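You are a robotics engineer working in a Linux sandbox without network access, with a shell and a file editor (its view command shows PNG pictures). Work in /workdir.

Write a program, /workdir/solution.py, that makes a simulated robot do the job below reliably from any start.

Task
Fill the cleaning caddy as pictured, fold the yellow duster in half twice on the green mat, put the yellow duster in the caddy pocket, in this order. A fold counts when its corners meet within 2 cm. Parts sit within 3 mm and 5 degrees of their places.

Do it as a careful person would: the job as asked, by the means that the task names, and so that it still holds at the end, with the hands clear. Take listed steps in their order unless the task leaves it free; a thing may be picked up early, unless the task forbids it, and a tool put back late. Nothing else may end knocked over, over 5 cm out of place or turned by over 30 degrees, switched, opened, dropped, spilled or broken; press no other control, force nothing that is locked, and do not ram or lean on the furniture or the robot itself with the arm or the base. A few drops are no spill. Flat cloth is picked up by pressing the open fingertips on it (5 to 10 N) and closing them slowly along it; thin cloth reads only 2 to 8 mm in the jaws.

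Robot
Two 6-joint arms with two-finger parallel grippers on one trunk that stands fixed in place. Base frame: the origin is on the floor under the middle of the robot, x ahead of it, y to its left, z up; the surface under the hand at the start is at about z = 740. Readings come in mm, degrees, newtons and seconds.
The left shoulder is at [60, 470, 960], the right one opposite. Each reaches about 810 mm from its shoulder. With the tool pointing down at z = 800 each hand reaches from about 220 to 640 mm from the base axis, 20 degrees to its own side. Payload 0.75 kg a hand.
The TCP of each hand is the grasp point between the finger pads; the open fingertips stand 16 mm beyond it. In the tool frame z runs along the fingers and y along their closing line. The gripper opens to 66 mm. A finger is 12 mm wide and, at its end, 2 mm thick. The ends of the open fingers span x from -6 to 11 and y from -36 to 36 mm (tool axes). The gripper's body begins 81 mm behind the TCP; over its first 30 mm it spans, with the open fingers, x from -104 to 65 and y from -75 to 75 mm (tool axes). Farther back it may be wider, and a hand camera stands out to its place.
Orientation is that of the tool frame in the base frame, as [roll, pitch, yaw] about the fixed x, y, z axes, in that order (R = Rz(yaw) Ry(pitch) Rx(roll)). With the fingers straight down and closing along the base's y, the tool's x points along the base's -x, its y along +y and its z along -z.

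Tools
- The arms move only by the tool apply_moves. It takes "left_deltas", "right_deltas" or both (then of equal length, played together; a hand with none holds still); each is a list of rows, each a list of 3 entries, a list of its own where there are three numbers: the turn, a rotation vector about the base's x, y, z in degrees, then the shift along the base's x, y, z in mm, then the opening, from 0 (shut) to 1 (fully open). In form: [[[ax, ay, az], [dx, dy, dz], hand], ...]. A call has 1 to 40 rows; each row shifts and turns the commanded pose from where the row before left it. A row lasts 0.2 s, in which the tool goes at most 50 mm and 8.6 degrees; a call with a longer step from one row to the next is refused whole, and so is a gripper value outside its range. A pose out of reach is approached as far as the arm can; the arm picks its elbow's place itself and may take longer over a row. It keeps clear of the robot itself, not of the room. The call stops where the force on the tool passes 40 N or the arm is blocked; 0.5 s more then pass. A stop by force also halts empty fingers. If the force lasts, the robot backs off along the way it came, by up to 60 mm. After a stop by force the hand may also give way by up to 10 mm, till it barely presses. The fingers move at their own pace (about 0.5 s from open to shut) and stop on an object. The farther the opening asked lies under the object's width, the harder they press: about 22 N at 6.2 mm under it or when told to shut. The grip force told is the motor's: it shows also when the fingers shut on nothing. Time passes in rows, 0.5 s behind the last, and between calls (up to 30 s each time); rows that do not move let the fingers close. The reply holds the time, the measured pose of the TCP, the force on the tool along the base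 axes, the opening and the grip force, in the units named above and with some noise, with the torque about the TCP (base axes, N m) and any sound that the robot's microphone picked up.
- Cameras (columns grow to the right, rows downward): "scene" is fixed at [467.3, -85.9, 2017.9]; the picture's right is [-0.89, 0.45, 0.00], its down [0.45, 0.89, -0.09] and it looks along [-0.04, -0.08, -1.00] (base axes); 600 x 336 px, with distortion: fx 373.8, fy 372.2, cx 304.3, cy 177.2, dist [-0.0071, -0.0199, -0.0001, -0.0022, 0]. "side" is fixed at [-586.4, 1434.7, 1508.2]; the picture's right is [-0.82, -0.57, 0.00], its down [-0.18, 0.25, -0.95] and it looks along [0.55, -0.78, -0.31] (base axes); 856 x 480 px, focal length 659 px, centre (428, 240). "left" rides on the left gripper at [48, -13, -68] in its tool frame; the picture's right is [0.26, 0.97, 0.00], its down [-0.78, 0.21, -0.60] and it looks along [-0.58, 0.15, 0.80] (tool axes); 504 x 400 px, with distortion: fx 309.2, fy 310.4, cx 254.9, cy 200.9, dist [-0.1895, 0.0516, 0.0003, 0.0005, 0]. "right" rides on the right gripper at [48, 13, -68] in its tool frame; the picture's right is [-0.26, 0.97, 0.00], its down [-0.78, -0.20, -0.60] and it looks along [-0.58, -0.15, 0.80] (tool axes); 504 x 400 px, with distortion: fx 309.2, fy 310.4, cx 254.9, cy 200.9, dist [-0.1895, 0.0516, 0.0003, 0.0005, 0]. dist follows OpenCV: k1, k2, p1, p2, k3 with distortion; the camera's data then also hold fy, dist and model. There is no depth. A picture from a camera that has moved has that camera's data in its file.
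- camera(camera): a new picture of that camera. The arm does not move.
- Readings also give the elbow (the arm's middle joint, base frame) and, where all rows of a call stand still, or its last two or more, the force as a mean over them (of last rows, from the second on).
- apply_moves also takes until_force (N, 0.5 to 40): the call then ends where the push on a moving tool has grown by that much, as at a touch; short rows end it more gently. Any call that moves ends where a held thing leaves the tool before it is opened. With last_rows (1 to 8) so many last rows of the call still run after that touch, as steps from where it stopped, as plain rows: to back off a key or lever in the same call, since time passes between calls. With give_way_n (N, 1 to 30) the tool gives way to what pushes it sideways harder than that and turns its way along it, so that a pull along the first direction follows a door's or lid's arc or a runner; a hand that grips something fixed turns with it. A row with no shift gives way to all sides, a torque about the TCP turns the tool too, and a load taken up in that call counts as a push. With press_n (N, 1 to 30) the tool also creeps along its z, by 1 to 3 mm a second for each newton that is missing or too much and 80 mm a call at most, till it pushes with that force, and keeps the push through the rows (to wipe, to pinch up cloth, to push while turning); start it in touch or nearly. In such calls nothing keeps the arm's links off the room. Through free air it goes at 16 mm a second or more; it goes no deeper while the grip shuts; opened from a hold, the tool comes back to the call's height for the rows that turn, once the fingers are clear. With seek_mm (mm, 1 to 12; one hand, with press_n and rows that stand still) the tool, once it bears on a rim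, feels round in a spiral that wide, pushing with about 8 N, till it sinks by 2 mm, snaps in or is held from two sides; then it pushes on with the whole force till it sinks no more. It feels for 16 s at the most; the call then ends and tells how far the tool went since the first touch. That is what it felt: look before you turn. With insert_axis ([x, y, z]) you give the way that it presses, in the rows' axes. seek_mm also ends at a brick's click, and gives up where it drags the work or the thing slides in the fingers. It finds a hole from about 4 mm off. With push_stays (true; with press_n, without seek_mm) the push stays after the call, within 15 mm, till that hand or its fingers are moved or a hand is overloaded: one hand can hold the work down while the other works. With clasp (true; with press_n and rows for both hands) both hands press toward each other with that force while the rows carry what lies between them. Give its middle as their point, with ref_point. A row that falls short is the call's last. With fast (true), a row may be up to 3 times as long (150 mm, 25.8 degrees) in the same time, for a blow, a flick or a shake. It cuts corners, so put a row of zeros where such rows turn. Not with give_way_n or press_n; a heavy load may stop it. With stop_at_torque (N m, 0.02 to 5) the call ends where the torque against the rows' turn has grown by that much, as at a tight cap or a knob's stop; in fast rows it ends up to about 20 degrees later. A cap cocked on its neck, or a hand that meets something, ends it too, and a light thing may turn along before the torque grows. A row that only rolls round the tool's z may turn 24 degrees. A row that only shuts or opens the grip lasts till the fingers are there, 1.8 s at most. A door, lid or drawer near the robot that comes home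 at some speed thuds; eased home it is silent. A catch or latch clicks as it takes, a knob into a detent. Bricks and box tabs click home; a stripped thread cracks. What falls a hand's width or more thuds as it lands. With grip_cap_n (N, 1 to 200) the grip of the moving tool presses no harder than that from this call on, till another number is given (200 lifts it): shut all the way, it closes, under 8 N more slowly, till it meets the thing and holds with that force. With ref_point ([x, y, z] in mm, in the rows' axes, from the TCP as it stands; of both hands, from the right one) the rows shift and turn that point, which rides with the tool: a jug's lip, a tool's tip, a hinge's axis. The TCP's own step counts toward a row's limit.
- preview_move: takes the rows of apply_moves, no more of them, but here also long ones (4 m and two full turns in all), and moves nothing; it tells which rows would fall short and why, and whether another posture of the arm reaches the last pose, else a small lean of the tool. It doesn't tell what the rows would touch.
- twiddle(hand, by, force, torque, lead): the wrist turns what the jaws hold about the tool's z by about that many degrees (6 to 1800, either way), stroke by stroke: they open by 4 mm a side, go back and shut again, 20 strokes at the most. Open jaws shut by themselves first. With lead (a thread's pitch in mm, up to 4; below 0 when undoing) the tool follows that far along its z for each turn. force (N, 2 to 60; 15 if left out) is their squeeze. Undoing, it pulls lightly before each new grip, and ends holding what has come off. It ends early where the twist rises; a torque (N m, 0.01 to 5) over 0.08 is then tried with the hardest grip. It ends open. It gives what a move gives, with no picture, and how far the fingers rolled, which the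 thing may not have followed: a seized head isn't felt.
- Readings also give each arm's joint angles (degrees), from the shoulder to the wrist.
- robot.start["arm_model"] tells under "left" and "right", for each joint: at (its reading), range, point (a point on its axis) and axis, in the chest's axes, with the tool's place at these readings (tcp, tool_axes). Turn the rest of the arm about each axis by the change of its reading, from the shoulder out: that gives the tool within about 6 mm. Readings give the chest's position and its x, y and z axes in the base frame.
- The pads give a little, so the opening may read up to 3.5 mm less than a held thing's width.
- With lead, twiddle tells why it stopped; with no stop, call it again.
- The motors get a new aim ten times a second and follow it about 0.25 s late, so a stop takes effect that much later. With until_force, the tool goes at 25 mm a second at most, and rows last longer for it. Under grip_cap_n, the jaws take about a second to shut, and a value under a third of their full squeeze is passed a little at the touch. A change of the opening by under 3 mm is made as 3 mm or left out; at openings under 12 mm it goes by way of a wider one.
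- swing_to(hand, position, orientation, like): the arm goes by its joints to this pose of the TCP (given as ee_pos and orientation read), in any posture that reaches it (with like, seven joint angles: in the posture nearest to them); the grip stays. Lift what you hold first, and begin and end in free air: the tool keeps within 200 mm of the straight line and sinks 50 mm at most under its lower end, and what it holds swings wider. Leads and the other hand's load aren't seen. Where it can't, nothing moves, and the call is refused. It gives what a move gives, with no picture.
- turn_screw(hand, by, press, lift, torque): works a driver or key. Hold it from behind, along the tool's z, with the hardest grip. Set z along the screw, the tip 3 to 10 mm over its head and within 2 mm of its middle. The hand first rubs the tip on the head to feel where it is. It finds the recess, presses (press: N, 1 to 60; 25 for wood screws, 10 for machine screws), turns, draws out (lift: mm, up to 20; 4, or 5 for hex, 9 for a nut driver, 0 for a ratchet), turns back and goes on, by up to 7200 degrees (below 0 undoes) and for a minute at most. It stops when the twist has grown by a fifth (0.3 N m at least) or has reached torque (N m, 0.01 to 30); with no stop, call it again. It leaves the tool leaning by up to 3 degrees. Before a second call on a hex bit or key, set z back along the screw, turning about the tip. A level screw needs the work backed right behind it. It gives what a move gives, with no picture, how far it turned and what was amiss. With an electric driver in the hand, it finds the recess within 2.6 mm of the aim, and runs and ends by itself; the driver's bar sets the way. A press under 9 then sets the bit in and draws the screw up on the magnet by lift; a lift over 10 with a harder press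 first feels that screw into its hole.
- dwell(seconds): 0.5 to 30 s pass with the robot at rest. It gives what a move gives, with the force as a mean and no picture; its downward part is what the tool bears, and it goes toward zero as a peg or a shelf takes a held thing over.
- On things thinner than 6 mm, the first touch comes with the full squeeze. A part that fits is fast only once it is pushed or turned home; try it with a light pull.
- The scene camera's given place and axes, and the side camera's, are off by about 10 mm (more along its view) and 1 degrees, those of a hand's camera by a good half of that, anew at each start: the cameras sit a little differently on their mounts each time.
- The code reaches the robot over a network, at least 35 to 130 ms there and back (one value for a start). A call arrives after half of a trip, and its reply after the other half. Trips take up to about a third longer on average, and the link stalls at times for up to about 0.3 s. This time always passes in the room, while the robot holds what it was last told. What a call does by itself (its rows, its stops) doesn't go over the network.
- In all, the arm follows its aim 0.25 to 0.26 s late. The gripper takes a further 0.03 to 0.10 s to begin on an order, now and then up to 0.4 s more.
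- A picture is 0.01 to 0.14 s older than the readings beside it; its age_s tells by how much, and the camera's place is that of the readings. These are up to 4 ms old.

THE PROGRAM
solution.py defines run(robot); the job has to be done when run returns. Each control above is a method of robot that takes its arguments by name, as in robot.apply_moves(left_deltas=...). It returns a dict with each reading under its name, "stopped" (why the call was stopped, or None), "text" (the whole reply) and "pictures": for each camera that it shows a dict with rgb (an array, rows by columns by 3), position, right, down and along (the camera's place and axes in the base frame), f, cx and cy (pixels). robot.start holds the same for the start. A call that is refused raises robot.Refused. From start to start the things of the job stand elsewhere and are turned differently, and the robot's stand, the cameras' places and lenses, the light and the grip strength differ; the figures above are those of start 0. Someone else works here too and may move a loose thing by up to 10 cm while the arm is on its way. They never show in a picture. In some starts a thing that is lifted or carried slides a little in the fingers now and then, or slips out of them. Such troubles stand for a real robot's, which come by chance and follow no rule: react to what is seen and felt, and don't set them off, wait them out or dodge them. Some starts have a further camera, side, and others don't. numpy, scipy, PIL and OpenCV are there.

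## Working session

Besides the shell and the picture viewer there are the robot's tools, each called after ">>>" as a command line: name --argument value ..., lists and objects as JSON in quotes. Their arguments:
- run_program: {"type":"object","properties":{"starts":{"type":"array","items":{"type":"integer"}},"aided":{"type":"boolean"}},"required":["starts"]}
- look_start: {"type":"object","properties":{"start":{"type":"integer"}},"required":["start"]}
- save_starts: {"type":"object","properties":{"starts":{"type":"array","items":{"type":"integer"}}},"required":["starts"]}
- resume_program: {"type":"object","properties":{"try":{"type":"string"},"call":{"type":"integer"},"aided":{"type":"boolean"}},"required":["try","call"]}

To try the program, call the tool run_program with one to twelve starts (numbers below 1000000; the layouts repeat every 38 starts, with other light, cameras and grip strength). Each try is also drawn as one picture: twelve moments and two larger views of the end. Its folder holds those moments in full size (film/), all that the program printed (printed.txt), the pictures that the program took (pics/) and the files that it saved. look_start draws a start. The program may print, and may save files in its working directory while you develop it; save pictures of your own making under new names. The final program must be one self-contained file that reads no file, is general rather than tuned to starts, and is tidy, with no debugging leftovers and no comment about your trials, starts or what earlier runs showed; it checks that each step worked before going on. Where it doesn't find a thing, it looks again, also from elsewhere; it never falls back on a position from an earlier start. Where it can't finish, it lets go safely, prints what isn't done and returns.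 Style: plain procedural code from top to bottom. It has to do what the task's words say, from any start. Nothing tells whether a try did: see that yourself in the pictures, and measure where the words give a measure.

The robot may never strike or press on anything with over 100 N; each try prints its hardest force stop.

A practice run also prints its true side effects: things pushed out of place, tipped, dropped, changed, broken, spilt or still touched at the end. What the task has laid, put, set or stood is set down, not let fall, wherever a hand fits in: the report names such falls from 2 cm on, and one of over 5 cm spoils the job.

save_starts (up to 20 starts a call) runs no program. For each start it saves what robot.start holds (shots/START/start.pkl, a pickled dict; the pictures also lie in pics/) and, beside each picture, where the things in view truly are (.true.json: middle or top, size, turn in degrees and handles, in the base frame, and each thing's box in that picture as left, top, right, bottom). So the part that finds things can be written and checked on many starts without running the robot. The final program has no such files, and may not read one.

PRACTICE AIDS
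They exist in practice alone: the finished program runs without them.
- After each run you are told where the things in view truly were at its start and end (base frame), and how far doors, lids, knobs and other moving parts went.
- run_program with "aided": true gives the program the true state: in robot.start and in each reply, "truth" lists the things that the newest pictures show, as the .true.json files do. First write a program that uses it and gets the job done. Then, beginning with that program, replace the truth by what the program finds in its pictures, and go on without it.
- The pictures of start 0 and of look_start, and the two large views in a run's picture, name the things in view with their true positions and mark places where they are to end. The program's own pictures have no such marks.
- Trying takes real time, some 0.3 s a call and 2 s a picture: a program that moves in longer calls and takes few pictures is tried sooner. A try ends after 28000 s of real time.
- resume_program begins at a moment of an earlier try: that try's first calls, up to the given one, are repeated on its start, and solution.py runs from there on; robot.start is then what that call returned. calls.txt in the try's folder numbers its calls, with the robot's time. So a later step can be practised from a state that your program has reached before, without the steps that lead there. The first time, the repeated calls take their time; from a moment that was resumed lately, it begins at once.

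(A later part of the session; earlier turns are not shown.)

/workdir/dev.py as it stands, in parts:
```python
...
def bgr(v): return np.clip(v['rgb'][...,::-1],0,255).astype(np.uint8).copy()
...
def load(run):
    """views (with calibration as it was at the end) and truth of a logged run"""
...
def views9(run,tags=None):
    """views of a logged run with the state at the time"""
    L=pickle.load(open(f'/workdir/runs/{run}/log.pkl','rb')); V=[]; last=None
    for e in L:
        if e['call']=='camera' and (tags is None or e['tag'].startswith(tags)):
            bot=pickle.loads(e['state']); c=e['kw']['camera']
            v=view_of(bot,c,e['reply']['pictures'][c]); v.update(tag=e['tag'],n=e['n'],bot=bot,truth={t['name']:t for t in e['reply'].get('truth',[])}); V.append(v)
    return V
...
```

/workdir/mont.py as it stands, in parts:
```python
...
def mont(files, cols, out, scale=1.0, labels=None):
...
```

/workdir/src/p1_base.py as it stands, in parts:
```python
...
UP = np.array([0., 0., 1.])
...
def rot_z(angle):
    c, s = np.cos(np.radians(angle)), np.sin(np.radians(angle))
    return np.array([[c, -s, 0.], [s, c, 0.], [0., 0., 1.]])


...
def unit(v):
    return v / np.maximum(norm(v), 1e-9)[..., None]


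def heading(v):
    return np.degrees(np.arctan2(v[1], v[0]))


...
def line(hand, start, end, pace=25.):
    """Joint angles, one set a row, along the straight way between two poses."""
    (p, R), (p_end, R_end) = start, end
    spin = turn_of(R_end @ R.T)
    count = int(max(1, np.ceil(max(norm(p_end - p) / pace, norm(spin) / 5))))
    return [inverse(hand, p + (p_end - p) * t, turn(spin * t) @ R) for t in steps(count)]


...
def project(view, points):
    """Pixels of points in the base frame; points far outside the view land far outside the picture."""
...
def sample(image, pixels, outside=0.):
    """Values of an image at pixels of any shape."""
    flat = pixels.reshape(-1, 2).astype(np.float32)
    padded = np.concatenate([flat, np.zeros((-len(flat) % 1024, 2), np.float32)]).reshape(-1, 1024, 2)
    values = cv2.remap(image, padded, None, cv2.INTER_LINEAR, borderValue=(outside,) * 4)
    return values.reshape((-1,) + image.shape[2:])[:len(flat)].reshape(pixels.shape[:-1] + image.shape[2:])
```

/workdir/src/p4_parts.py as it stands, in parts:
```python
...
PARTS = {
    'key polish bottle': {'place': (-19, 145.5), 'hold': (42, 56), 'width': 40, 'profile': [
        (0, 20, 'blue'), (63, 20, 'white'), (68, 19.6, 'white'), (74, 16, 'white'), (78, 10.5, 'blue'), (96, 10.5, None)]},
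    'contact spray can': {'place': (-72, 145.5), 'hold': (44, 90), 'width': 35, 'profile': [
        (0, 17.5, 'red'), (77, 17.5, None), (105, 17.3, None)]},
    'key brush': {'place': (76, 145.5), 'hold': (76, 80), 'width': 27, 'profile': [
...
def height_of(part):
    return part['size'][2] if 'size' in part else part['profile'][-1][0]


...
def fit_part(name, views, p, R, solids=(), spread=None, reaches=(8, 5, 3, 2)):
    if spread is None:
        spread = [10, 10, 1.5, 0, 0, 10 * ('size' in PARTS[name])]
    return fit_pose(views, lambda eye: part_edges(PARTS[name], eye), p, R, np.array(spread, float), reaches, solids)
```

```bash
cd /workdir; for s in 2 3; do echo "#### $s"; cut -c1-260 runs/011_start$s/say.txt | grep -v "   pin"; done
```

```text
#### 2
[46 116s] cal 0.16 [505.5 -35.5   0.1] leaflet [692.1 -34.5 740. ] caddy 0.78
[50 131s] caddy [ 469.7 -413.9  766.7] 729 0.8943758573388203 TRUTH [-2.3 -0.3] tilt 0
[62 145s] == key polish bottle
[66 177s]    first [ 0.1 -0.9 -0. ]
[66 177s]    grip left key polish bottle tilt 1 [ 2.5  0.  42. ] off [ 0.1 -0.9 -0. ] None
[71 187s]    held key polish bottle gap 38.7 [ 1.7  0.1 -3.3] [-0.2 -0.6  0. ] n 107 share 0.64
[72 189s]    set key polish bottle [350.5 128.5 742. ] off [0.4 0.6 3.7] [-4.5  4.1 16.4] None
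[79 208s]    first [-0.2 -0.8 -0.9]
[79 208s]    grip right key polish bottle tilt 31 [ 2.2  0.  57.2] off [-0.2 -0.8 -0.9] None
[84 221s]    held key polish bottle gap 38.5 [ 1.2 -0.  -2.1] [-0.1  1.7  0.1] n 125 share 0.57
[84 221s]    caddy [ 0.4 -1.   0.6] n 80 share 0.91
[85 223s]    rim off [ 0.5 -0.4 -1.5] miss [0. 0. 0.]
[88 225s]    settled [-1.5  0.4 -0. ]
[89 227s]    in? [ 1.   2.4 18.3] [-11.2   1.9  21.9] None
[90 244s]    SEEK [-2.2  8.4 10.9] [-7.1  2.8  7.3] None ['the right tool went since the first touch: [-3.0, 5.9, -7.7]']
[91 245s]    anchored [-1.9  8.6 11. ] [-1.   1.8  0.8]
[92 245s]    held key polish bottle gap 38.5 [ 1.2  0.3 -0.5] [-0.3 -1.7  0.2] n 124 share 0.32
[93 246s]    down [-1.2 14.3  1.8] [-0.6  4.6  8.7] None
[97 251s]    END [747.0, 827.0] TRUTH [  1.  -20.1] tilt 75 [476.0, -415.0, 753.0]
[97 251s] == contact spray can
[101 267s]    first [-0.1  0.2 -0.3]
[101 267s]    grip left contact spray can tilt 59 [-4.7  0.  92.1] off [-0.1  0.2 -0.3] None
[106 280s]    held contact spray can gap 33.4 [ 1.1  0.  -1.8] [-0.2  0.7  0.3] n 91 share 0.79
[107 283s]    set contact spray can [ 350.5 -183.5  742. ] off [ 0.3 -0.2 -0.5] [-2.9  7.5  5.3] None
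[115 304s]    first [-0.7  2.   1. ]
[116 305s]    grip right contact spray can tilt 0 [ 2.5  0.  67. ] off [-0.2  0.  -1.4] None
[121 318s]    held contact spray can gap 33.7 [ 1.3 -0.4 -0.6] [-1.1  0.5 -0. ] n 140 share 0.66
[121 318s]    caddy [-0.2 -2.5  0.4] n 74 share 1.00
[122 320s]    rim off [0.2 1.  0.4] miss [0. 0. 0.]
[125 322s]    settled [-0.4 -0.5 -0.3]
[126 324s]    in? [-0.2  0.4 13.2] [ 1.  -0.1  2.1] None
[127 325s]    down [ 0.3  0.4 -0.7] [ 0.5 -1.1  7.7] None
[131 330s]    END [746.0, 851.0] TRUTH [-3.2  3.4] tilt 0 [476.0, -415.0, 753.0]
[131 330s] == key brush
[135 339s]    first [-0.1  0.   0.5]
[135 339s]    grip left key brush tilt 10 [ 2.5  0.  76.4] off [-0.1  0.   0.5] None
[140 348s]    held key brush gap 20.7 [ 1.   0.1 -1.6] [-0.2 -0.1  0. ] n 112 share 0.60
[141 350s]    set key brush [350.5 -15.5 742. ] off [ 1.5 -0.2  1.2] [ 1.2 -0.6  6.5] None
[148 372s]    first [ 0.2 -0.2  0.1]
[148 372s]    grip right key brush tilt 0 [ 2.5  0.  76. ] off [ 0.2 -0.2  0.1] None
[153 380s]    held key brush gap 20.0 [-0.  -0.2 -1.2] [ 0.   3.3 -0. ] n 109 share 0.53
[153 380s]    caddy [ 0.4 -2.5  0.3] n 74 share 0.59
[154 382s]    rim off [ 0.1 -0.1 -0.2] miss [-0.  0.  0.]
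[154 382s]    settled [ 0.1 -0.1 -0.2]
[155 384s]    in? [ 2.8  1.9 17.6] [-3.4 -0.6 19.1] None
[156 400s]    SEEK [-2.5  2.7 -2.3] [-1.6 -0.9  4.8] stopped in row 3 (right hand): it sank and bears again, or is held from two sides; the commanded pose is now the measured one ['the right tool went since the first touch: [-5.5, 0.7, -20.0]', 'stopped in row
[157 401s]    anchored [-3.4  2.7 -2.2] [-2.8 -1.5 -1.2]
[158 401s]    held key brush gap 19.1 [ 0.  -0.3 -3.1] [ 0.3 -0.4 -0. ] n 109 share 0.43
[159 402s]    down [-2.7  2.6 -1.5] [ 3.2  1.5 -5.5] None
[163 407s]    END [746.0, 838.0] TRUTH [-2.5  0.1] tilt 0 [476.0, -414.0, 753.0]
[163 407s] == swab tube
[167 424s]    first [ 1.3  1.3 -3.2]
[170 426s]    grip left swab tube tilt 31 [ 2.2  0.  77.2] off [-0.9 -0.2 -4.4] None
[175 438s]    held swab tube gap 28.4 [ 0.2  0.2 -0.6] [ 0.2  0.2 -0.1] n 107 share 0.83
[176 440s]    set swab tube [350.5 -75.5 742. ] off [1.6 0.6 0.2] [-1.8  4.5  5.7] None
[183 459s]    first [-0.2 -0.4  0.7]
[183 459s]    grip right swab tube tilt 0 [ 2.5  0.  59. ] off [-0.2 -0.4  0.7] None
[187 464s] !! MOVED key polish bottle [331.0, -430.0, 788.0] [332.0, -435.0, 797.0] 133 during apply_moves insert swab tube
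[188 469s]    held swab tube gap 28.4 [ 1.5 -0.5  0. ] [-0.4 -8.7 -0. ] n 104 share 0.75
[188 469s]    caddy [ 0.9 -1.4  0.4] n 118 share 0.83
[189 471s]    rim off [-0.   7.8  1. ] miss [-0.  0.  0.]
[190 471s] !! MOVED cleaning caddy [476.0, -416.0, 753.0] [477.0, -420.0, 753.0] 0 during apply_moves insert swab tube
[190 471s] !! MOVED contact spray can [342.0, -508.0, 798.0] [345.0, -515.0, 798.0] 0 during apply_moves insert swab tube
[190 471s] !! MOVED key polish bottle [331.0, -433.0, 799.0] [332.0, -441.0, 799.0] 142 during apply_moves insert swab tube
[190 471s] !! MOVED key brush [322.0, -357.0, 793.0] [322.0, -363.0, 793.0] 8 during apply_moves insert swab tube
[192 474s]    settled [ 0.9  0.2 -0.1]
[193 475s]    in? [ 6.7  1.6 19. ] [ 0.9  0.  18.9] None
[194 475s] !! MOVED key polish bottle [334.0, -440.0, 799.0] [352.0, -457.0, 786.0] 90 during apply_moves insert swab tube
[194 475s] !! MOVED key brush [322.0, -363.0, 793.0] [321.0, -369.0, 792.0] 0 during apply_moves insert swab tube
[194 492s]    SEEK [ 2.  -2.6 17.1] [-4.4 -7.  12. ] None ['the right tool went since the first touch: [-4.8, -4.4, -1.9]']
[195 493s]    anchored [ 2.1 -2.9 17.4] [-1.5 -1.2  3.4]
[196 493s]    held swab tube gap 28.4 [1.5 0.1 0.3] [0.2 0.1 0. ] n 104 share 0.30
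[197 495s]    down [  3.3 -13.4   9. ] [ 1.8 -2.  -2.8] stopped in row 5 (right hand): the force on the tool passed its limit at 40 N (the readings are from after the stop); the commanded pose is now the measured one
[199 495s] !! MOVED key polish bottle [350.0, -459.0, 786.0] [343.0, -467.0, 783.0] 98 during apply_moves insert swab tube
[201 499s]    END [751.0, 844.0] TRUTH [-5.6 24.5] tilt 34 [477.0, -420.0, 753.0]
[201 499s] == fader grease pot
[205 519s]    first [ 1.2  0.1 -3.8]
[207 521s]    grip left fader grease pot tilt 21 [ 2.3  0.  38.9] off [ 1.3  0.  -0. ] None
[212 532s]    held fader grease pot gap 41.4 [ 1.7 -0.1  2. ] [ 0.3 -0.1 -0.1] n 98 share 0.41
[213 534s]    set fader grease pot [398.5 -51.5 744. ] off [ 6.7 -8.2 18.1] [ 4.1 -5.6 13.1] None
[218 550s] TROUBLE the fader grease pot is not where it was
[223 557s]    first [ 3.2 -5.4 16.3]
[224 558s]    grip right fader grease pot tilt 0 [ 2.5  0.  43. ] off [-0.3 -0.6  0.3] None
[229 568s]    held fader grease pot gap 41.4 [ 0.9 -0.4  4.6] [0.1 0.6 0. ] n 96 share 0.83
[229 568s]    caddy [-1.2  0.7 -0.3] n 108 share 0.30
[230 571s]    rim off [ 3.8 -6.7 16. ] miss [ 0. -0.  0.]
[233 573s]    settled [13.6 -0.3 13.2]
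[234 577s]    in? [ 4.  -7.1 28.5] [0.3 0.7 1.7] None
[235 577s] !! MOVED contact spray can [344.0, -516.0, 798.0] [340.0, -518.0, 800.0] 7 during apply_moves insert fader grease pot
[235 577s] !! MOVED key polish bottle [343.0, -467.0, 783.0] [340.0, -464.0, 785.0] 93 during apply_moves insert fader grease pot
[235 577s] !! MOVED swab tube [331.0, -426.0, 798.0] [331.0, -422.0, 800.0] 29 during apply_moves insert fader grease pot
[235 587s]    SEEK [ 1.3 -9.5 -0.8] [ 1.5 -0.3  6.6] stopped in row 3 (right hand): it sank and bears again, or is held from two sides; the commanded pose is now the measured one ['the right tool went since the first touch: [-4.0, -2.6, -20.0]', 'stops so far:
[236 587s]    anchored [ 1.3 -9.5 -0.7] [-1.9 -0.4  1.5]
[237 587s]    held fader grease pot gap 41.4 [-0.1 -0.1 -0.2] [-0.1  0.1 -0. ] n 96 share 0.68
[238 588s]    down [ 2.8 -9.2 -1. ] [-1.   0.2  5.5] None
[242 593s]    END [746.0, 792.0] TRUTH [-4.   8.4] tilt 0 [476.0, -421.0, 753.0]
[242 593s] == head cleaner bottle
[246 615s]    first [ 0.4  1.5 -2.3]
[249 617s]    grip left head cleaner bottle tilt 21 [ 2.3  0.  38.9] off [3.6 1.1 3.1] None
[254 626s]    held head cleaner bottle gap 25.3 [ 0.7  0.1 -4.1] [-0.1 -5.1  0. ] n 104 share 0.44
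[255 629s]    set head cleaner bottle [350.5 -63.5 742. ] off [1.2 1.2 2.7] [-4.3  6.  11.7] None
[262 648s]    first [-0.1 -0.2 -0.2]
[262 648s]    grip right head cleaner bottle tilt 1 [ 2.5  0.  43. ] off [-0.1 -0.2 -0.2] None
[267 659s]    held head cleaner bottle gap 25.3 [ 1.5 -0.2 -0.4] [ 0.2 -0.5 -0. ] n 99 share 0.65
[267 659s]    caddy [-0.8  0.6 -0.2] n 36 share 0.33
[268 661s]    rim off [ 0.8 -0.4 -0.7] miss [-0. -0.  0.]
[269 662s]    settled [-0.2 -0.  -0.6]
[270 663s]    in? [ 2.3  0.7 19.3] [-5.   1.  21.3] None
[271 680s]    SEEK [-0.1 -6.9 19.8] [ 6.  -1.9  7.2] None ['the right tool went since the first touch: [-2.4, -7.5, 0.0]', 'stops so far: 1, the hardest at 40 N']
[272 681s]    anchored [-0.2 -6.7 19.9] [-2.4  0.9  1.3]
[273 681s]    held head cleaner bottle gap 25.3 [-0.4 -0.2  0. ] [ 0.2  0.1 -0. ] n 99 share 0.62
[274 683s]    down [  3.5 -11.5   2.9] [ 1.9 -3.1  6.6] None
[278 688s]    END [746.0, 816.0] TRUTH [-3.4  7.7] tilt 0 [475.0, -420.0, 753.0]
[278 688s] == dust blower
[282 711s]    first [ 2.9  0.6 -3.2]
[285 714s]    grip left dust blower tilt 19 [ 2.3  0.  48.9] off [-0.4  0.6  1.1] None
[290 726s] TROUBLE the dust blower is not in the hand
#### 3
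[47 112s] cal 0.11 [457.  -88.1  -0. ] leaflet [637.7 -80.6 740. ] caddy 0.83
[51 128s] caddy [ 468.2 -458.   765.9] 721 0.8890429958391124 TRUTH [0.3 0.1] tilt 0
[63 143s] == key polish bottle
[67 178s]    first [ 1.8 -1.1  1.3]
[68 178s]    grip left key polish bottle tilt 1 [ 2.5  0.  42. ] off [-0.8 -0.3 -1. ] None
[73 186s]    held key polish bottle gap 38.9 [ 1.5 -0.3 -3.4] [-0.5 -0.6 -0. ] n 99 share 0.64
[74 188s]    set key polish bottle [302.    3.9 742. ] off [-0.3 -0.1  3.2] [-2.8  6.2 11.1] None
[81 209s]    first [ 0.5 -0.8 -0.6]
[81 209s]    grip right key polish bottle tilt 1 [ 2.5  0.  56. ] off [ 0.5 -0.8 -0.6] None
[86 219s]    held key polish bottle gap 38.9 [-0.6  0.1 -0.1] [-0.7  1.4  0. ] n 136 share 0.56
[86 219s]    caddy [-0.   0.3  0.3] n 93 share 0.90
[87 221s]    rim off [ 1.5 -0.4 -0. ] miss [-2.4 -0.7  0. ]
[90 223s]    settled [0.4 0.7 0.9]
[91 225s]    in? [-0.3 -0.5 14.3] [1.4 0.4 3.3] None
[92 227s]    down [ 1.2 -0.3 -0.5] [0.8 0.2 1.6] None
[96 232s]    END [746.0, 842.0] TRUTH [-1.1  0.4] tilt 0 [471.0, -455.0, 753.0]
[96 232s] == contact spray can
[100 246s]    first [0.9 0.4 0.7]
[100 246s]    grip left contact spray can tilt 11 [ 2.5  0.  44.4] off [0.9 0.4 0.7] None
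[105 254s]    held contact spray can gap 33.6 [ 1.8  0.1 -1.8] [-0.1 -0.3  0. ] n 91 share 0.62
[106 257s]    set contact spray can [302.    3.9 742. ] off [0.4 0.4 0.6] [-2.7  5.4  9.1] None
[113 278s]    first [-0.4  1.   0. ]
[113 278s]    grip right contact spray can tilt 0 [ 2.5  0.  67. ] off [-0.4  1.   0. ] None
[118 291s]    held contact spray can gap 33.6 [-0.4  0.2  0.1] [0.  0.3 0. ] n 139 share 0.63
[118 291s]    caddy [0.5 0.1 0.4] n 73 share 1.00
[119 292s]    rim off [ 0.9 -0.9  0.2] miss [-1.8  1.7  0. ]
[120 293s]    settled [ 0.3  0.1 -0.3]
[121 295s]    in? [ 0.7 -1.3 16.6] [-2.  -3.6 15.4] None
[122 295s] !! MOVED cleaning caddy [471.0, -455.0, 753.0] [466.0, -449.0, 753.0] 0 during apply_moves insert contact spray can
[122 295s] !! MOVED key polish bottle [335.0, -507.0, 794.0] [328.0, -495.0, 794.0] 0 during apply_moves insert contact spray can
[122 312s]    SEEK [-0.2  3.8 11.5] [-2.4 -4.1  5.8] None ['the right tool went since the first touch: [-1.2, 4.9, -5.2]']
[123 313s]    anchored [-0.2  3.6 11.6] [-2.7 -0.2  0.8]
[124 313s]    held contact spray can gap 33.6 [-0.2  0.3 -1. ] [-0.3 -0.5  0. ] n 139 share 0.40
[125 314s]    down [ 2.6 -6.   3.3] [-0.4 -6.1 12.1] None
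[129 320s]    END [734.0, 815.0] TRUTH [-2.  39.8] tilt 111 [466.0, -448.0, 753.0]
[129 320s] == key brush
[133 331s]    first [ 0.2  0.8 -2.6]
[135 332s]    grip left key brush tilt 20 [ 2.3  0.  76.9] off [-0.   1.2 -0.9] None
[140 341s]    held key brush gap 20.4 [ 1.2 -0.1 -3.2] [ 0.  0. -0.] n 110 share 0.65
[141 343s]    set key brush [302.  -44.1 742. ] off [-0.3 -0.6  1.1] [-2.8  5.   6.7] None
[148 364s]    first [-0.1 -0.3 -0.1]
[148 364s]    grip right key brush tilt 0 [ 2.5  0.  76. ] off [-0.1 -0.3 -0.1] None
[153 374s]    held key brush gap 20.6 [ 0.7  0.2 -2.6] [-0.2 -0.7  0. ] n 107 share 0.64
[153 374s]    caddy [ 1.2 -0.8  0. ] n 33 share 0.24
[154 375s]    rim off [ 1.   0.2 -0.1] miss [-0.8  2.4  0. ]
[157 378s]    settled [-0.6  0.7 -0.3]
[158 380s]    in? [ 3.2  4.  17.7] [-1.6  1.1 16.4] None
[159 396s]    SEEK [ 2.9 -3.7 14.4] [7.2 0.4 8.1] None ['the right tool went since the first touch: [-0.3, -7.4, -3.4]']
[160 397s]    anchored [ 2.7 -3.6 14.5] [-1.6 -1.1  2.4]
[161 397s]    held key brush gap 18.7 [ 2.  -0.2 -3.8] [ 0.1  5.9 -0. ] n 110 share 0.51
[162 399s]    down [10.4 -1.8  8.8] [-2.3  0.  30.5] None
[166 405s]    END [766.0, 858.0] TRUTH [4.3 6.9] tilt 0 [466.0, -448.0, 753.0]
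[166 405s] == swab tube
[170 422s]    first [-0.4  1.  -0.7]
[170 422s]    grip left swab tube tilt 21 [ 2.3  0.  42.9] off [-0.4  1.  -0.7] None
[175 434s]    held swab tube gap 28.3 [-0.7  0.1 -3.6] [ 0.2  0.5 -0.1] n 68 share 0.87
[176 436s]    set swab tube [302.  -44.1 742. ] off [-0.4 -0.2  2.4] [-1.4  2.7  8.7] None
[183 457s]    first [-0.7 -0.9  0.9]
[183 457s]    grip right swab tube tilt 0 [ 2.5  0.  59. ] off [-0.7 -0.9  0.9] None
[188 469s]    held swab tube gap 28.3 [-0.5  0.4 -0. ] [0.3 0.5 0. ] n 105 share 0.70
[188 469s]    caddy [-0.4 -1.3  0.2] n 49 share 0.20
[189 471s]    rim off [0.8 0.4 0.7] miss [-1.9 -1.6  0. ]
[190 472s]    settled [0.1 0.4 0.1]
[191 474s]    in? [ 0.  -0.7 18.3] [-6.2  1.6 27.7] None
[192 490s]    SEEK [ 7.1 -4.5 18.3] [6.3 4.8 4.2] None ['the right tool went since the first touch: [7.1, -3.7, 0.0]']
[193 491s]    anchored [ 7.  -4.4 18.4] [-2.9  1.2  2. ]
[194 491s]    held swab tube gap 28.3 [ 0.1  0.1 -0.8] [ 0.3  0.1 -0. ] n 105 share 0.75
[195 493s]    down [13.5 -4.8  7.9] [-7.6 -0.9 33.2] None
[199 499s]    END [766.0, 851.0] TRUTH [-12.5   5.1] tilt 0 [466.0, -450.0, 753.0]
[199 499s] == fader grease pot
[203 519s]    first [1.5 0.  0.7]
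[204 520s]    grip left fader grease pot tilt 0 [ 2.5  0.  38. ] off [ 0.5 -1.   0.1] None
[209 530s]    held fader grease pot gap 41.5 [ 0.5  0.1 -0.1] [-0.   0.2  0. ] n 93 share 0.83
[210 532s]    set fader grease pot [362.   -8.1 744. ] off [-0.2 -0.  -1.1] [-0.3  1.2  4.6] None
[217 554s]    first [ 0.6  0.2 -1.2]
[217 554s]    grip right fader grease pot tilt 0 [ 2.5  0.  43. ] off [ 0.6  0.2 -1.2] None
[222 565s]    held fader grease pot gap 41.3 [-1.7  0.1  1.4] [-0.1  0.3  0. ] n 95 share 0.74
[222 565s]    caddy [-1.6  2.9 -0.4] n 91 share 0.26
[223 567s]    rim off [ 1.2 -0.9  0.5] miss [ 1.3 -2.1  0. ]
[226 569s]    settled [-0.4 -0.4  0.4]
[227 571s]    in? [ 3.8 -2.9 19.1] [-6.5 -0.3 18.7] None
[228 571s] !! MOVED cleaning caddy [467.0, -450.0, 753.0] [474.0, -451.0, 753.0] 0 during apply_moves insert fader grease pot
[228 571s] !! MOVED contact spray can [350.0, -602.0, 775.0] [355.0, -603.0, 774.0] 111 during apply_moves insert fader grease pot
[228 571s] !! MOVED key polish bottle [328.0, -498.0, 794.0] [335.0, -499.0, 794.0] 0 during apply_moves insert fader grease pot
[228 571s] !! MOVED swab tube [335.0, -463.0, 808.0] [342.0, -464.0, 808.0] 0 during apply_moves insert fader grease pot
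[228 571s] !! MOVED key brush [308.0, -424.0, 812.0] [316.0, -425.0, 812.0] 0 during apply_moves insert fader grease pot
[228 588s]    SEEK [ 3.4 -8.4 19.3] [ 6.7 -0.6  5.7] None ['the right tool went since the first touch: [-0.1, -5.6, 0.0]']
[229 589s]    anchored [ 3.4 -8.3 19.4] [-0.4  0.9 -0.2]
[230 589s]    held fader grease pot gap 41.3 [-0.1  0.1 -0.1] [ 0.   0.3 -0. ] n 95 share 0.76
[231 591s]    down [ 9.3 -8.8 17.1] [-1.  -0.3  0.5] stopped in row 6 (right hand): the force on the tool passed its limit at 40 N (the readings are from after the stop); the commanded pose is now the measured one
[235 595s]    END [742.0, 810.0] TRUTH [-0.3 -7.5] tilt 51 [474.0, -451.0, 753.0]
[235 595s] == head cleaner bottle
[239 616s]    first [ 1.2 -0.7 -1.3]
[242 618s]    grip left head cleaner bottle tilt 1 [ 2.5  0.  38. ] off [-0.9  1.3 -0.3] None
[247 626s]    held head cleaner bottle gap 25.2 [ 1.6 -0.2 -1.3] [-0.6 -2.8 -0. ] n 97 share 0.64
[248 629s]    set head cleaner bottle [302.    3.9 742. ] off [1.  0.5 1.5] [ 0.  -1.8 13.9] None
[255 649s]    first [ 7.  -0.5 22.3]
[257 651s]    grip right head cleaner bottle tilt 1 [ 2.5  0.  43. ] off [ 0.1  0.2 -1.3] None
[262 662s]    held head cleaner bottle gap 25.2 [ 0.2  0.6 -0.6] [ 0.2 -0.2  0.1] n 99 share 0.77
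[262 662s]    caddy [1.8 2.1 0.2] n 59 share 0.42
[263 665s]    rim off [ 8.5 -1.1 21.6] miss [1.7 1.8 0. ]
[266 667s]    settled [ 6.4 -0.6 18.5]
[267 671s]    in? [ 9.5 -1.6 33.4] [-2.1  0.2  1.2] None
[268 689s]    SEEK [ 4.8  2.  19.7] [-0.6 -3.5  9. ] None ['the right tool went since the first touch: [-5.6, 3.7, -0.2]', 'stops so far: 1, the hardest at 40 N']
[269 690s]    anchored [ 4.9  2.6 19.8] [-1.2 -0.1  1.1]
[270 690s]    held head cleaner bottle gap 25.2 [ 0.2  0.2 -0.5] [0.2 0.8 0. ] n 99 share 0.75
[271 692s]    down [12.3  0.7 12.9] [-8.2  1.9 32.1] None
[275 698s]    END [766.0, 836.0] TRUTH [-13.1  -2.4] tilt 0 [474.0, -451.0, 753.0]
[275 698s] == dust blower
[279 716s]    first [-0.1  2.6 -3.4]
[282 718s]    grip left dust blower tilt 20 [ 2.3  0.  40.9] off [ 1.5 -1.2  1.6] None
[287 728s] TROUBLE the dust blower is not in the hand
```

```bash
cd /workdir; for s in 0 12 21 23 31 33; do echo "#### $s"; grep -E "==|in\?|END|TROUBLE|SEEK" runs/011_start$s/say.txt | cut -c1-100 | sed 's/\[[0-9]* [0-9]*s\] *//' | tr '\n' '|' | sed 's/|==/\n==/g' | sed 's/None//g; s/  */ /g' | cut -c1-230; echo; done; cat mont.py ed.py build.sh
```

```text
#### 0

#### 12
== key polish bottle|in? [-0.6 -0.2 12. ] [0.2 0.2 2.1] |END [746.0, 842.0] TRUTH [ 1. -0.6] tilt 0 [472.0, -394.0, 753.0]
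== contact spray can|in? [-1.3 -1.6 11.9] [-0.3 -0.1 1.4] |END [746.0, 851.0] TRUTH [-0.5 0.2] tilt 0 [472.0, -394.0, 753.0]
== key brush|in? [-1.3 -1.1 13.5] [ 1.4 -0.7 1.8] |END [746.0, 838.0] TRUTH [ 0.3 -1.3] tilt 0 [472.0, -394.0, 753.0]
== swab tube|in? [-1.3 -1.6 13.3] [-3.7 0.2 1.9] |END [746.0, 831.0] TRUTH [-0.9 0.6] tilt 0 [472.0, -394.0, 753.0]
== fader grease pot|in? [-1.5 -1.8 14.1] [-0.8 -0.2 2.8] |END [746.0, 792.0] TRUTH [ 0.7 -0.9] tilt 0 [472.0, -394.0, 753.0]
== head cleaner bottle|in? [-0.8 -0.7 17.2] [1. 0.3 2.4] |SEEK [-0.4 -0.2 -0.5] [7.1 3.6 4.4] ['the right tool went since the first touch: |END [746.0, 816.0] TRUTH [-0.7 -1.7] tilt 0 [471.0, -394.0, 753.0]
== dust blower|TROUBLE the dust blower is not in the hand|

#### 21
== key polish bottle|in? [-1.1 1.5 12.7] [-0.1 0. 1.5] |END [746.0, 842.0] TRUTH [-1. -1.3] tilt 0 [486.0, -427.0, 753.0]
== contact spray can|in? [-0.1 2.7 19.6] [-1.9 0.4 7.5] |SEEK [ 2. 17.2 19.3] [-14.4 -1. 7.3] ['the right tool went since the first t|END [766.0, 871.0] TRUTH [ -6.1 -23.4] tilt 0 [486.0, -427.0, 753.0]
== key brush|in? [ 5.5 0.1 21. ] [ 3.4 -0.7 11.8] |SEEK [ 9.8 0.8 17. ] [ 7.9 -0.3 8.7] ['the right tool went since the first touc|END [758.0, 799.0] TRUTH [33.3 3.2] tilt 88 [486.0, -427.0, 753.0]
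== swab tube|in? [-2. -0.4 14.2] [0.4 0.6 2.3] |END [746.0, 831.0] TRUTH [-0.5 0.9] tilt 0 [486.0, -427.0, 753.0]
== fader grease pot|in? [ 2.3 -0.9 17.4] [-2.7 0.3 8.1] |SEEK [ 2. -0.5 -1.8] [-3.3 -0.2 3.2] stopped in row 3 (right hand): it sank and bear|END [746.0, 792.0] TRUTH [-2. 0.9] tilt 0 [487.0, -427.0, 753.0]
== head cleaner bottle|in? [ 0.1 -3.5 19.5] [-7.2 -2. 11.4] |SEEK [ 0.4 1.6 -0.2] [-7.4 -1.1 0. ] stopped in row 3 (right hand): it sank and bear|END [746.0, 816.0] TRUTH [-1.9 -0.4] tilt 0 [487.0, -427.0, 753.0]
== dust blower|TROUBLE the dust blower is not in the hand|

#### 23
== key polish bottle|in? [-0.7 0.5 18.3] [-3.5 -1. 8.8] |SEEK [ 4.6 2. 14. ] [12.4 3.8 6.9] ['the right tool went since the first touch|END [750.0, 824.0] TRUTH [-25.1 -5.1] tilt 77 [444.0, -398.0, 753.0]
== contact spray can|TROUBLE the contact spray can is not where it was|in? [-3.3 -1.2 18.9] [-9.9 -2. 11.2] |SEEK [ 1.6 3.3 -0.3] [7.9 2.6 3.8] stopped in row 3 (right hand): it sank and bears a|END [746.0, 851.0] TRUTH [-1.2 -0.1
== key brush|in? [-1.4 -0.2 12.5] [ 2.2 -0.6 1.3] |END [746.0, 838.0] TRUTH [-2.2 0.1] tilt 0 [444.0, -398.0, 753.0]
== swab tube|in? [ 0.7 -1.4 13.1] [1.8 0.5 2. ] |END [746.0, 831.0] TRUTH [-2. 0.] tilt 0 [444.0, -398.0, 753.0]
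== fader grease pot|in? [ 1.4 -2.8 19.1] [-4.1 -1.2 11.7] |SEEK [ 0.7 0.7 -0.7] [-1.9 -0.2 4.2] stopped in row 3 (right hand): it sank and bear|END [746.0, 792.0] TRUTH [-1.9 -1.4] tilt 0 [444.0, -398.0, 753.0]
== head cleaner bottle|in? [ 1.1 0.8 12.1] [-1.4 0. 2.1] |END [746.0, 816.0] TRUTH [-1.3 -0.3] tilt 0 [444.0, -398.0, 753.0]
== dust blower|TROUBLE the dust blower is not in the hand|

#### 31
== key polish bottle|in? [ 0.6 1.5 12.8] [-0.1 -0.3 2.4] |END [746.0, 842.0] TRUTH [-1.1 -1.3] tilt 0 [511.0, -458.0, 753.0]
== contact spray can|TROUBLE there is no way to take the contact spray can|TROUBLE there is no way to take the contact spray can|TROUBLE there is no way to take the contact spray can
== key brush|in? [-1.3 1.5 14. ] [ 0.9 -0.7 1.8] |END [746.0, 838.0] TRUTH [-0.8 -0.8] tilt 0 [511.0, -458.0, 753.0]
== swab tube|in? [-0.6 -1.2 14.7] [0.8 0.2 2.8] |END [746.0, 831.0] TRUTH [-0.2 0.5] tilt 0 [511.0, -458.0, 753.0]
== fader grease pot|in? [-1.1 -1. 14.9] [1.9 0.9 3. ] |END [746.0, 792.0] TRUTH [0.3 0.6] tilt 0 [511.0, -458.0, 753.0]
== head cleaner bottle|in? [ 2.1 3.1 19.1] [-6.1 2. 17. ] |SEEK [0.1 0.3 0.3] [-0.9 0.1 5.5] stopped in row 3 (right hand): it sank and bears a|END [746.0, 816.0] TRUTH [1.2 0.7] tilt 0 [510.0, -459.0, 753.0]
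== dust blower|TROUBLE the dust blower is not in the hand|

#### 33
== key polish bottle|in? [ 0.3 2.3 17.5] [-3.1 -1.6 15.3] |SEEK [ 4.5 -2.9 16.2] [ 3.4 -0.4 8.6] ['the right tool went since the first touch|END [766.0, 862.0] TRUTH [-8.6 12.2] tilt 0 [514.0, -528.0, 753.0]
== contact spray can|in? [-2.3 0.1 13.2] [ 1.1 -0.2 1.3] |END [746.0, 851.0] TRUTH [1.3 1.9] tilt 0 [514.0, -528.0, 753.0]
== key brush|in? [-0.3 0.9 13.8] [-1.1 -0.6 1.8] |END [746.0, 838.0] TRUTH [-0.3 0.8] tilt 0 [514.0, -528.0, 753.0]
== swab tube|in? [-2.1 0.2 14.7] [-0.3 0.1 1.9] |END [746.0, 831.0] TRUTH [-0. 1.4] tilt 0 [514.0, -528.0, 753.0]
== fader grease pot|in? [ 3.9 0.4 18.5] [-4.4 -0.3 13.7] |SEEK [7.2 3.8 9.6] [-11.5 -1.7 7.6] ['the right tool went since the first touc|END [740.0, 813.0] TRUTH [-11. -1.8] tilt 48 [525.0, -526.0, 753.0]
== head cleaner bottle|in? [ 4.6 -0.8 19.2] [ 0.2 0.3 13. ] |SEEK [ 8.8 1.7 17.8] [-6.4 -0.2 9. ] ['the right tool went since the first touc|END [746.0, 816.0] TRUTH [-8.9 -1.6] tilt 0 [524.0, -526.0, 753.0]
== dust blower|TROUBLE the dust blower is not in the hand|

import sys, cv2, numpy as np
def mont(files, cols, out, scale=1.0, labels=None):
    ims=[]
    for i,f in enumerate(files):
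        im=cv2.imread(f) if isinstance(f,str) else f.copy()
        if scale!=1: im=cv2.resize(im,None,fx=scale,fy=scale,interpolation=cv2.INTER_CUBIC if scale>1 else cv2.INTER_AREA)
        lab=labels[i] if labels else (f if isinstance(f,str) else '')
        cv2.putText(im,str(lab)[-40:],(3,14),cv2.FONT_HERSHEY_SIMPLEX,0.45,(0,255,255),1)
        ims.append(im)
    h=max(i.shape[0] for i in ims); w=max(i.shape[1] for i in ims)
    rows=(len(ims)+cols-1)//cols
    M=np.zeros((rows*h,cols*w,3),np.uint8)
    for k,im in enumerate(ims):
        r,c=divmod(k,cols); M[r*h:r*h+im.shape[0],c*w:c*w+im.shape[1]]=im
    cv2.imwrite(out,M)
if __name__=='__main__':
    mont(sys.argv[4:],int(sys.argv[2]),sys.argv[1],float(sys.argv[3]))
def sub(f,a,b,c=1):
    f='/workdir/src/'+f; s=open(f).read(); assert a in s,(f,a); open(f,'w').write(s.replace(a,b) if c==0 else s.replace(a,b,c))
def between(f,a,b,new):
    f='/workdir/src/'+f; s=open(f).read(); i=s.index(a); j=s.index(b,i) if b else len(s); open(f,'w').write(s[:i]+new+s[j:])
#!/bin/bash
# build.sh eN.py : experiment build;  build.sh : final build
cd /workdir
if [ -n "$1" ]; then cat src/p*.py src/x_log.py "$@" > solution.py; else cat src/p*.py > solution.py; fi
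python3 -m py_compile solution.py && wc -l solution.py
```

```bash
cd /workdir; cat > t_hand.py <<'E'
from dev import *
ims=[]
for s in (12,31):
    V=views9(f'011_start{s}',('insert',))
    seen=set()
    for v in V:
        if v['tag'] in seen: continue
        seen.add(v['tag']); ims.append(bgr(v))
print(len(ims))
rows=[np.hstack(ims[i:i+3]) for i in (0,3)]
cv2.imwrite('v/a.png',np.vstack(rows))
E
python t_hand.py
```

```text
11
```

View /workdir/v/a.png

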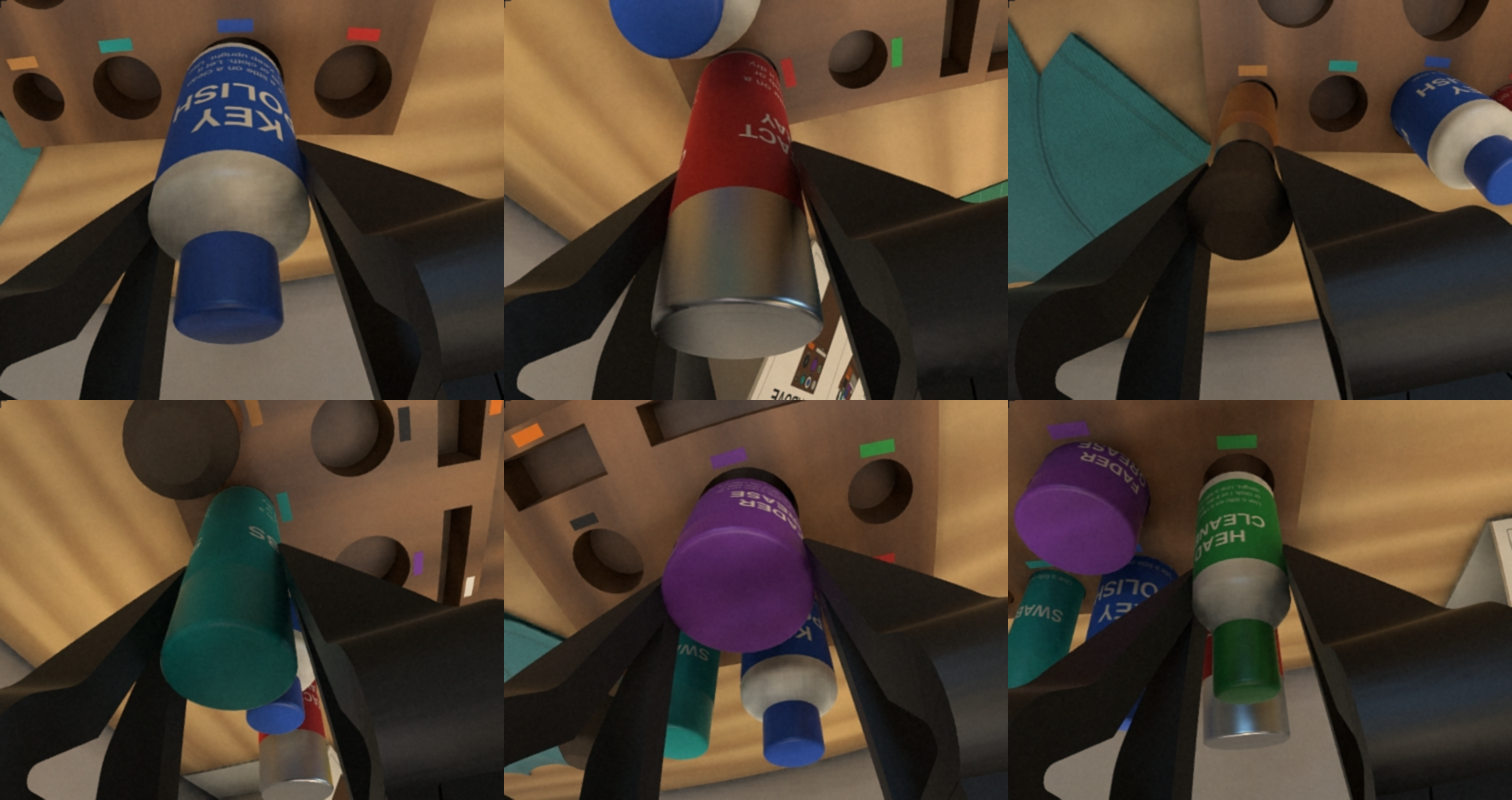

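```bash
cd /workdir; cat > t_prof.py <<'E'
from dev import *
import os
# collect the close-ups of standing parts (pick) and held parts (first picture of set / insert)
if not os.path.exists('v/close.pkl'):
    C={}
    for run in ['011_start%d'%s for s in (0,2,3,12,21,23,31,33)]+['009_start%d'%s for s in (0,3,12,21)]:
        try: V=views9(run,('pick','set','insert'))
        except Exception as e: print(run,e); continue
        last=None
        for v in V:
            kind,name=v['tag'].split(' ',1)
            if kind!='pick' and v['tag']==last: continue
            last=v['tag']; v['run']=run; v['kind']=kind; v['rgb']=v['rgb'].astype(np.float16)
            C.setdefault(name,[]).append(v)
    pickle.dump(C,open('v/close.pkl','wb'))
C=pickle.load(open('v/close.pkl','rb'))
for n in C:
    t=[v['truth'].get(n) for v in C[n] if n in v['truth']][0]
    print(n,len(C[n]),[sum(v['kind']==k for v in C[n]) for k in('pick','set','insert')],t)
E
python t_prof.py; python - <<'E'
import json
for t in json.load(open('/workdir/shots/0/pics/000_scene.true.json'))['things']:
    if 'box' in t['name'] or 'pack' in t['name']: print(t)
E
```

```text
key polish bottle 42 [21, 10, 11] {'name': 'key polish bottle', 'centre': [531.0, 404.0, 788.0], 'size': [40.0, 40.0, 96.0], 'yaw': -45.0, 'tilt': 0, 'foot_top_z': [740.0, 836.0]}
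contact spray can 30 [16, 6, 8] {'name': 'contact spray can', 'centre': [777.0, 230.0, 792.0], 'size': [35.0, 35.0, 105.0], 'yaw': 134.0, 'tilt': 0, 'foot_top_z': [740.0, 845.0]}
key brush 36 [18, 9, 9] {'name': 'key brush', 'centre': [536.0, 268.0, 786.0], 'size': [27.0, 27.0, 92.0], 'yaw': 174.0, 'tilt': 0, 'foot_top_z': [740.0, 832.0]}
swab tube 31 [16, 7, 8] {'name': 'swab tube', 'centre': [747.0, 389.0, 782.0], 'size': [30.0, 30.0, 85.0], 'yaw': 0.0, 'tilt': 0, 'foot_top_z': [740.0, 825.0]}
fader grease pot 32 [17, 8, 7] {'name': 'fader grease pot', 'centre': [611.0, 324.0, 763.0], 'size': [43.0, 43.0, 46.0], 'yaw': 71.0, 'tilt': 0, 'foot_top_z': [740.0, 786.0]}
head cleaner bottle 26 [13, 6, 7] {'name': 'head cleaner bottle', 'centre': [593.0, 230.0, 775.0], 'size': [27.0, 27.0, 70.0], 'yaw': -6.0, 'tilt': 0, 'foot_top_z': [740.0, 810.0]}
dust blower 14 [7, 6, 1] {'name': 'dust blower', 'centre': [357.0, 399.0, 794.0], 'size': [44.0, 44.0, 108.0], 'yaw': 70.0, 'tilt': 0, 'foot_top_z': [740.0, 848.0]}
{'name': 'cleaning cassette box', 'centre': [459.0, 160.0, 773.0], 'size': [102.0, 14.0, 66.0], 'yaw': -109.0, 'tilt': 0, 'foot_top_z': [740.0, 806.0], 'box': [336, 254, 347, 288]}
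{'name': 'screen wipes pack', 'centre': [415.0, 66.0, 770.0], 'size': [50.0, 20.0, 60.0], 'yaw': -98.0, 'tilt': 0, 'foot_top_z': [740.0, 800.0], 'box': [334, 230, 347, 247]}
```

```bash
cd /workdir; cat > t_prof2.py <<'E'
from dev import *
C=pickle.load(open('v/close.pkl','rb'))
def side_view(v,name,p,R,s=4):
    """resample the picture on the part's axial plane facing the camera: silhouettes show r(z); middle line drawn on the front surface"""
    eye=(v['p']-p)@R; h=height_of(PARTS[name]); a=rot_z(heading(eye))
    zs=np.arange(h+8,-8,-1/s); xs=np.arange(-28,28,1/s)
    X,Z=np.meshgrid(xs,zs)
    hs,rs,_=zip(*PARTS[name]['profile']); r=np.interp(Z,hs,rs)
    D=np.sqrt(np.maximum(r*r-X*X,0))*((Z>=-8)&(Z<=h+8))
    pts=np.stack([D,X,Z],-1)@a.T
    im=np.clip(sample(v['rgb'],project(v,p+pts@R.T))[...,::-1]*1.25,0,255).astype(np.uint8).copy()
    for z in range(0,int(h)+1,10):
        y=int((h+8-z)*s); cv2.line(im,(0,y),(12,y),(255,255,255),1); cv2.putText(im,str(z),(13,y+4),0,.35,(255,255,255),1)
    for sg in(-1,1): cv2.polylines(im,[np.int32([[(28+sg*r_)*s,(h+8-z_)*s] for z_,r_,_ in PARTS[name]['profile']])],False,(0,255,0),1)
    return im
out=[]
for name in list(PARTS)[:7]:
    vs=[v for v in C[name] if v['kind']=='pick' and name in v['bot']['parts']]
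    best=[]
    for v in vs:
        v['rgb']=v['rgb'].astype(np.float32)
        w=v['bot']['parts'][name]
        p,R,n,sh=fit_part(name,[v],w[0],w[1],spread=[8,8,.3,.3,.3,0],reaches=(10,6,3,2))
        e=unit(v['p']-p-40*UP)[2]
        best.append((e-sh*.5,len(best),v,p,R))
    _,_,v,p,R=sorted(best)[0]
    out.append(side_view(v,name,p,R))
mont(out,7,'v/a.png',labels=['']*7)
E
python t_prof2.py
```

```text
(no output)
```

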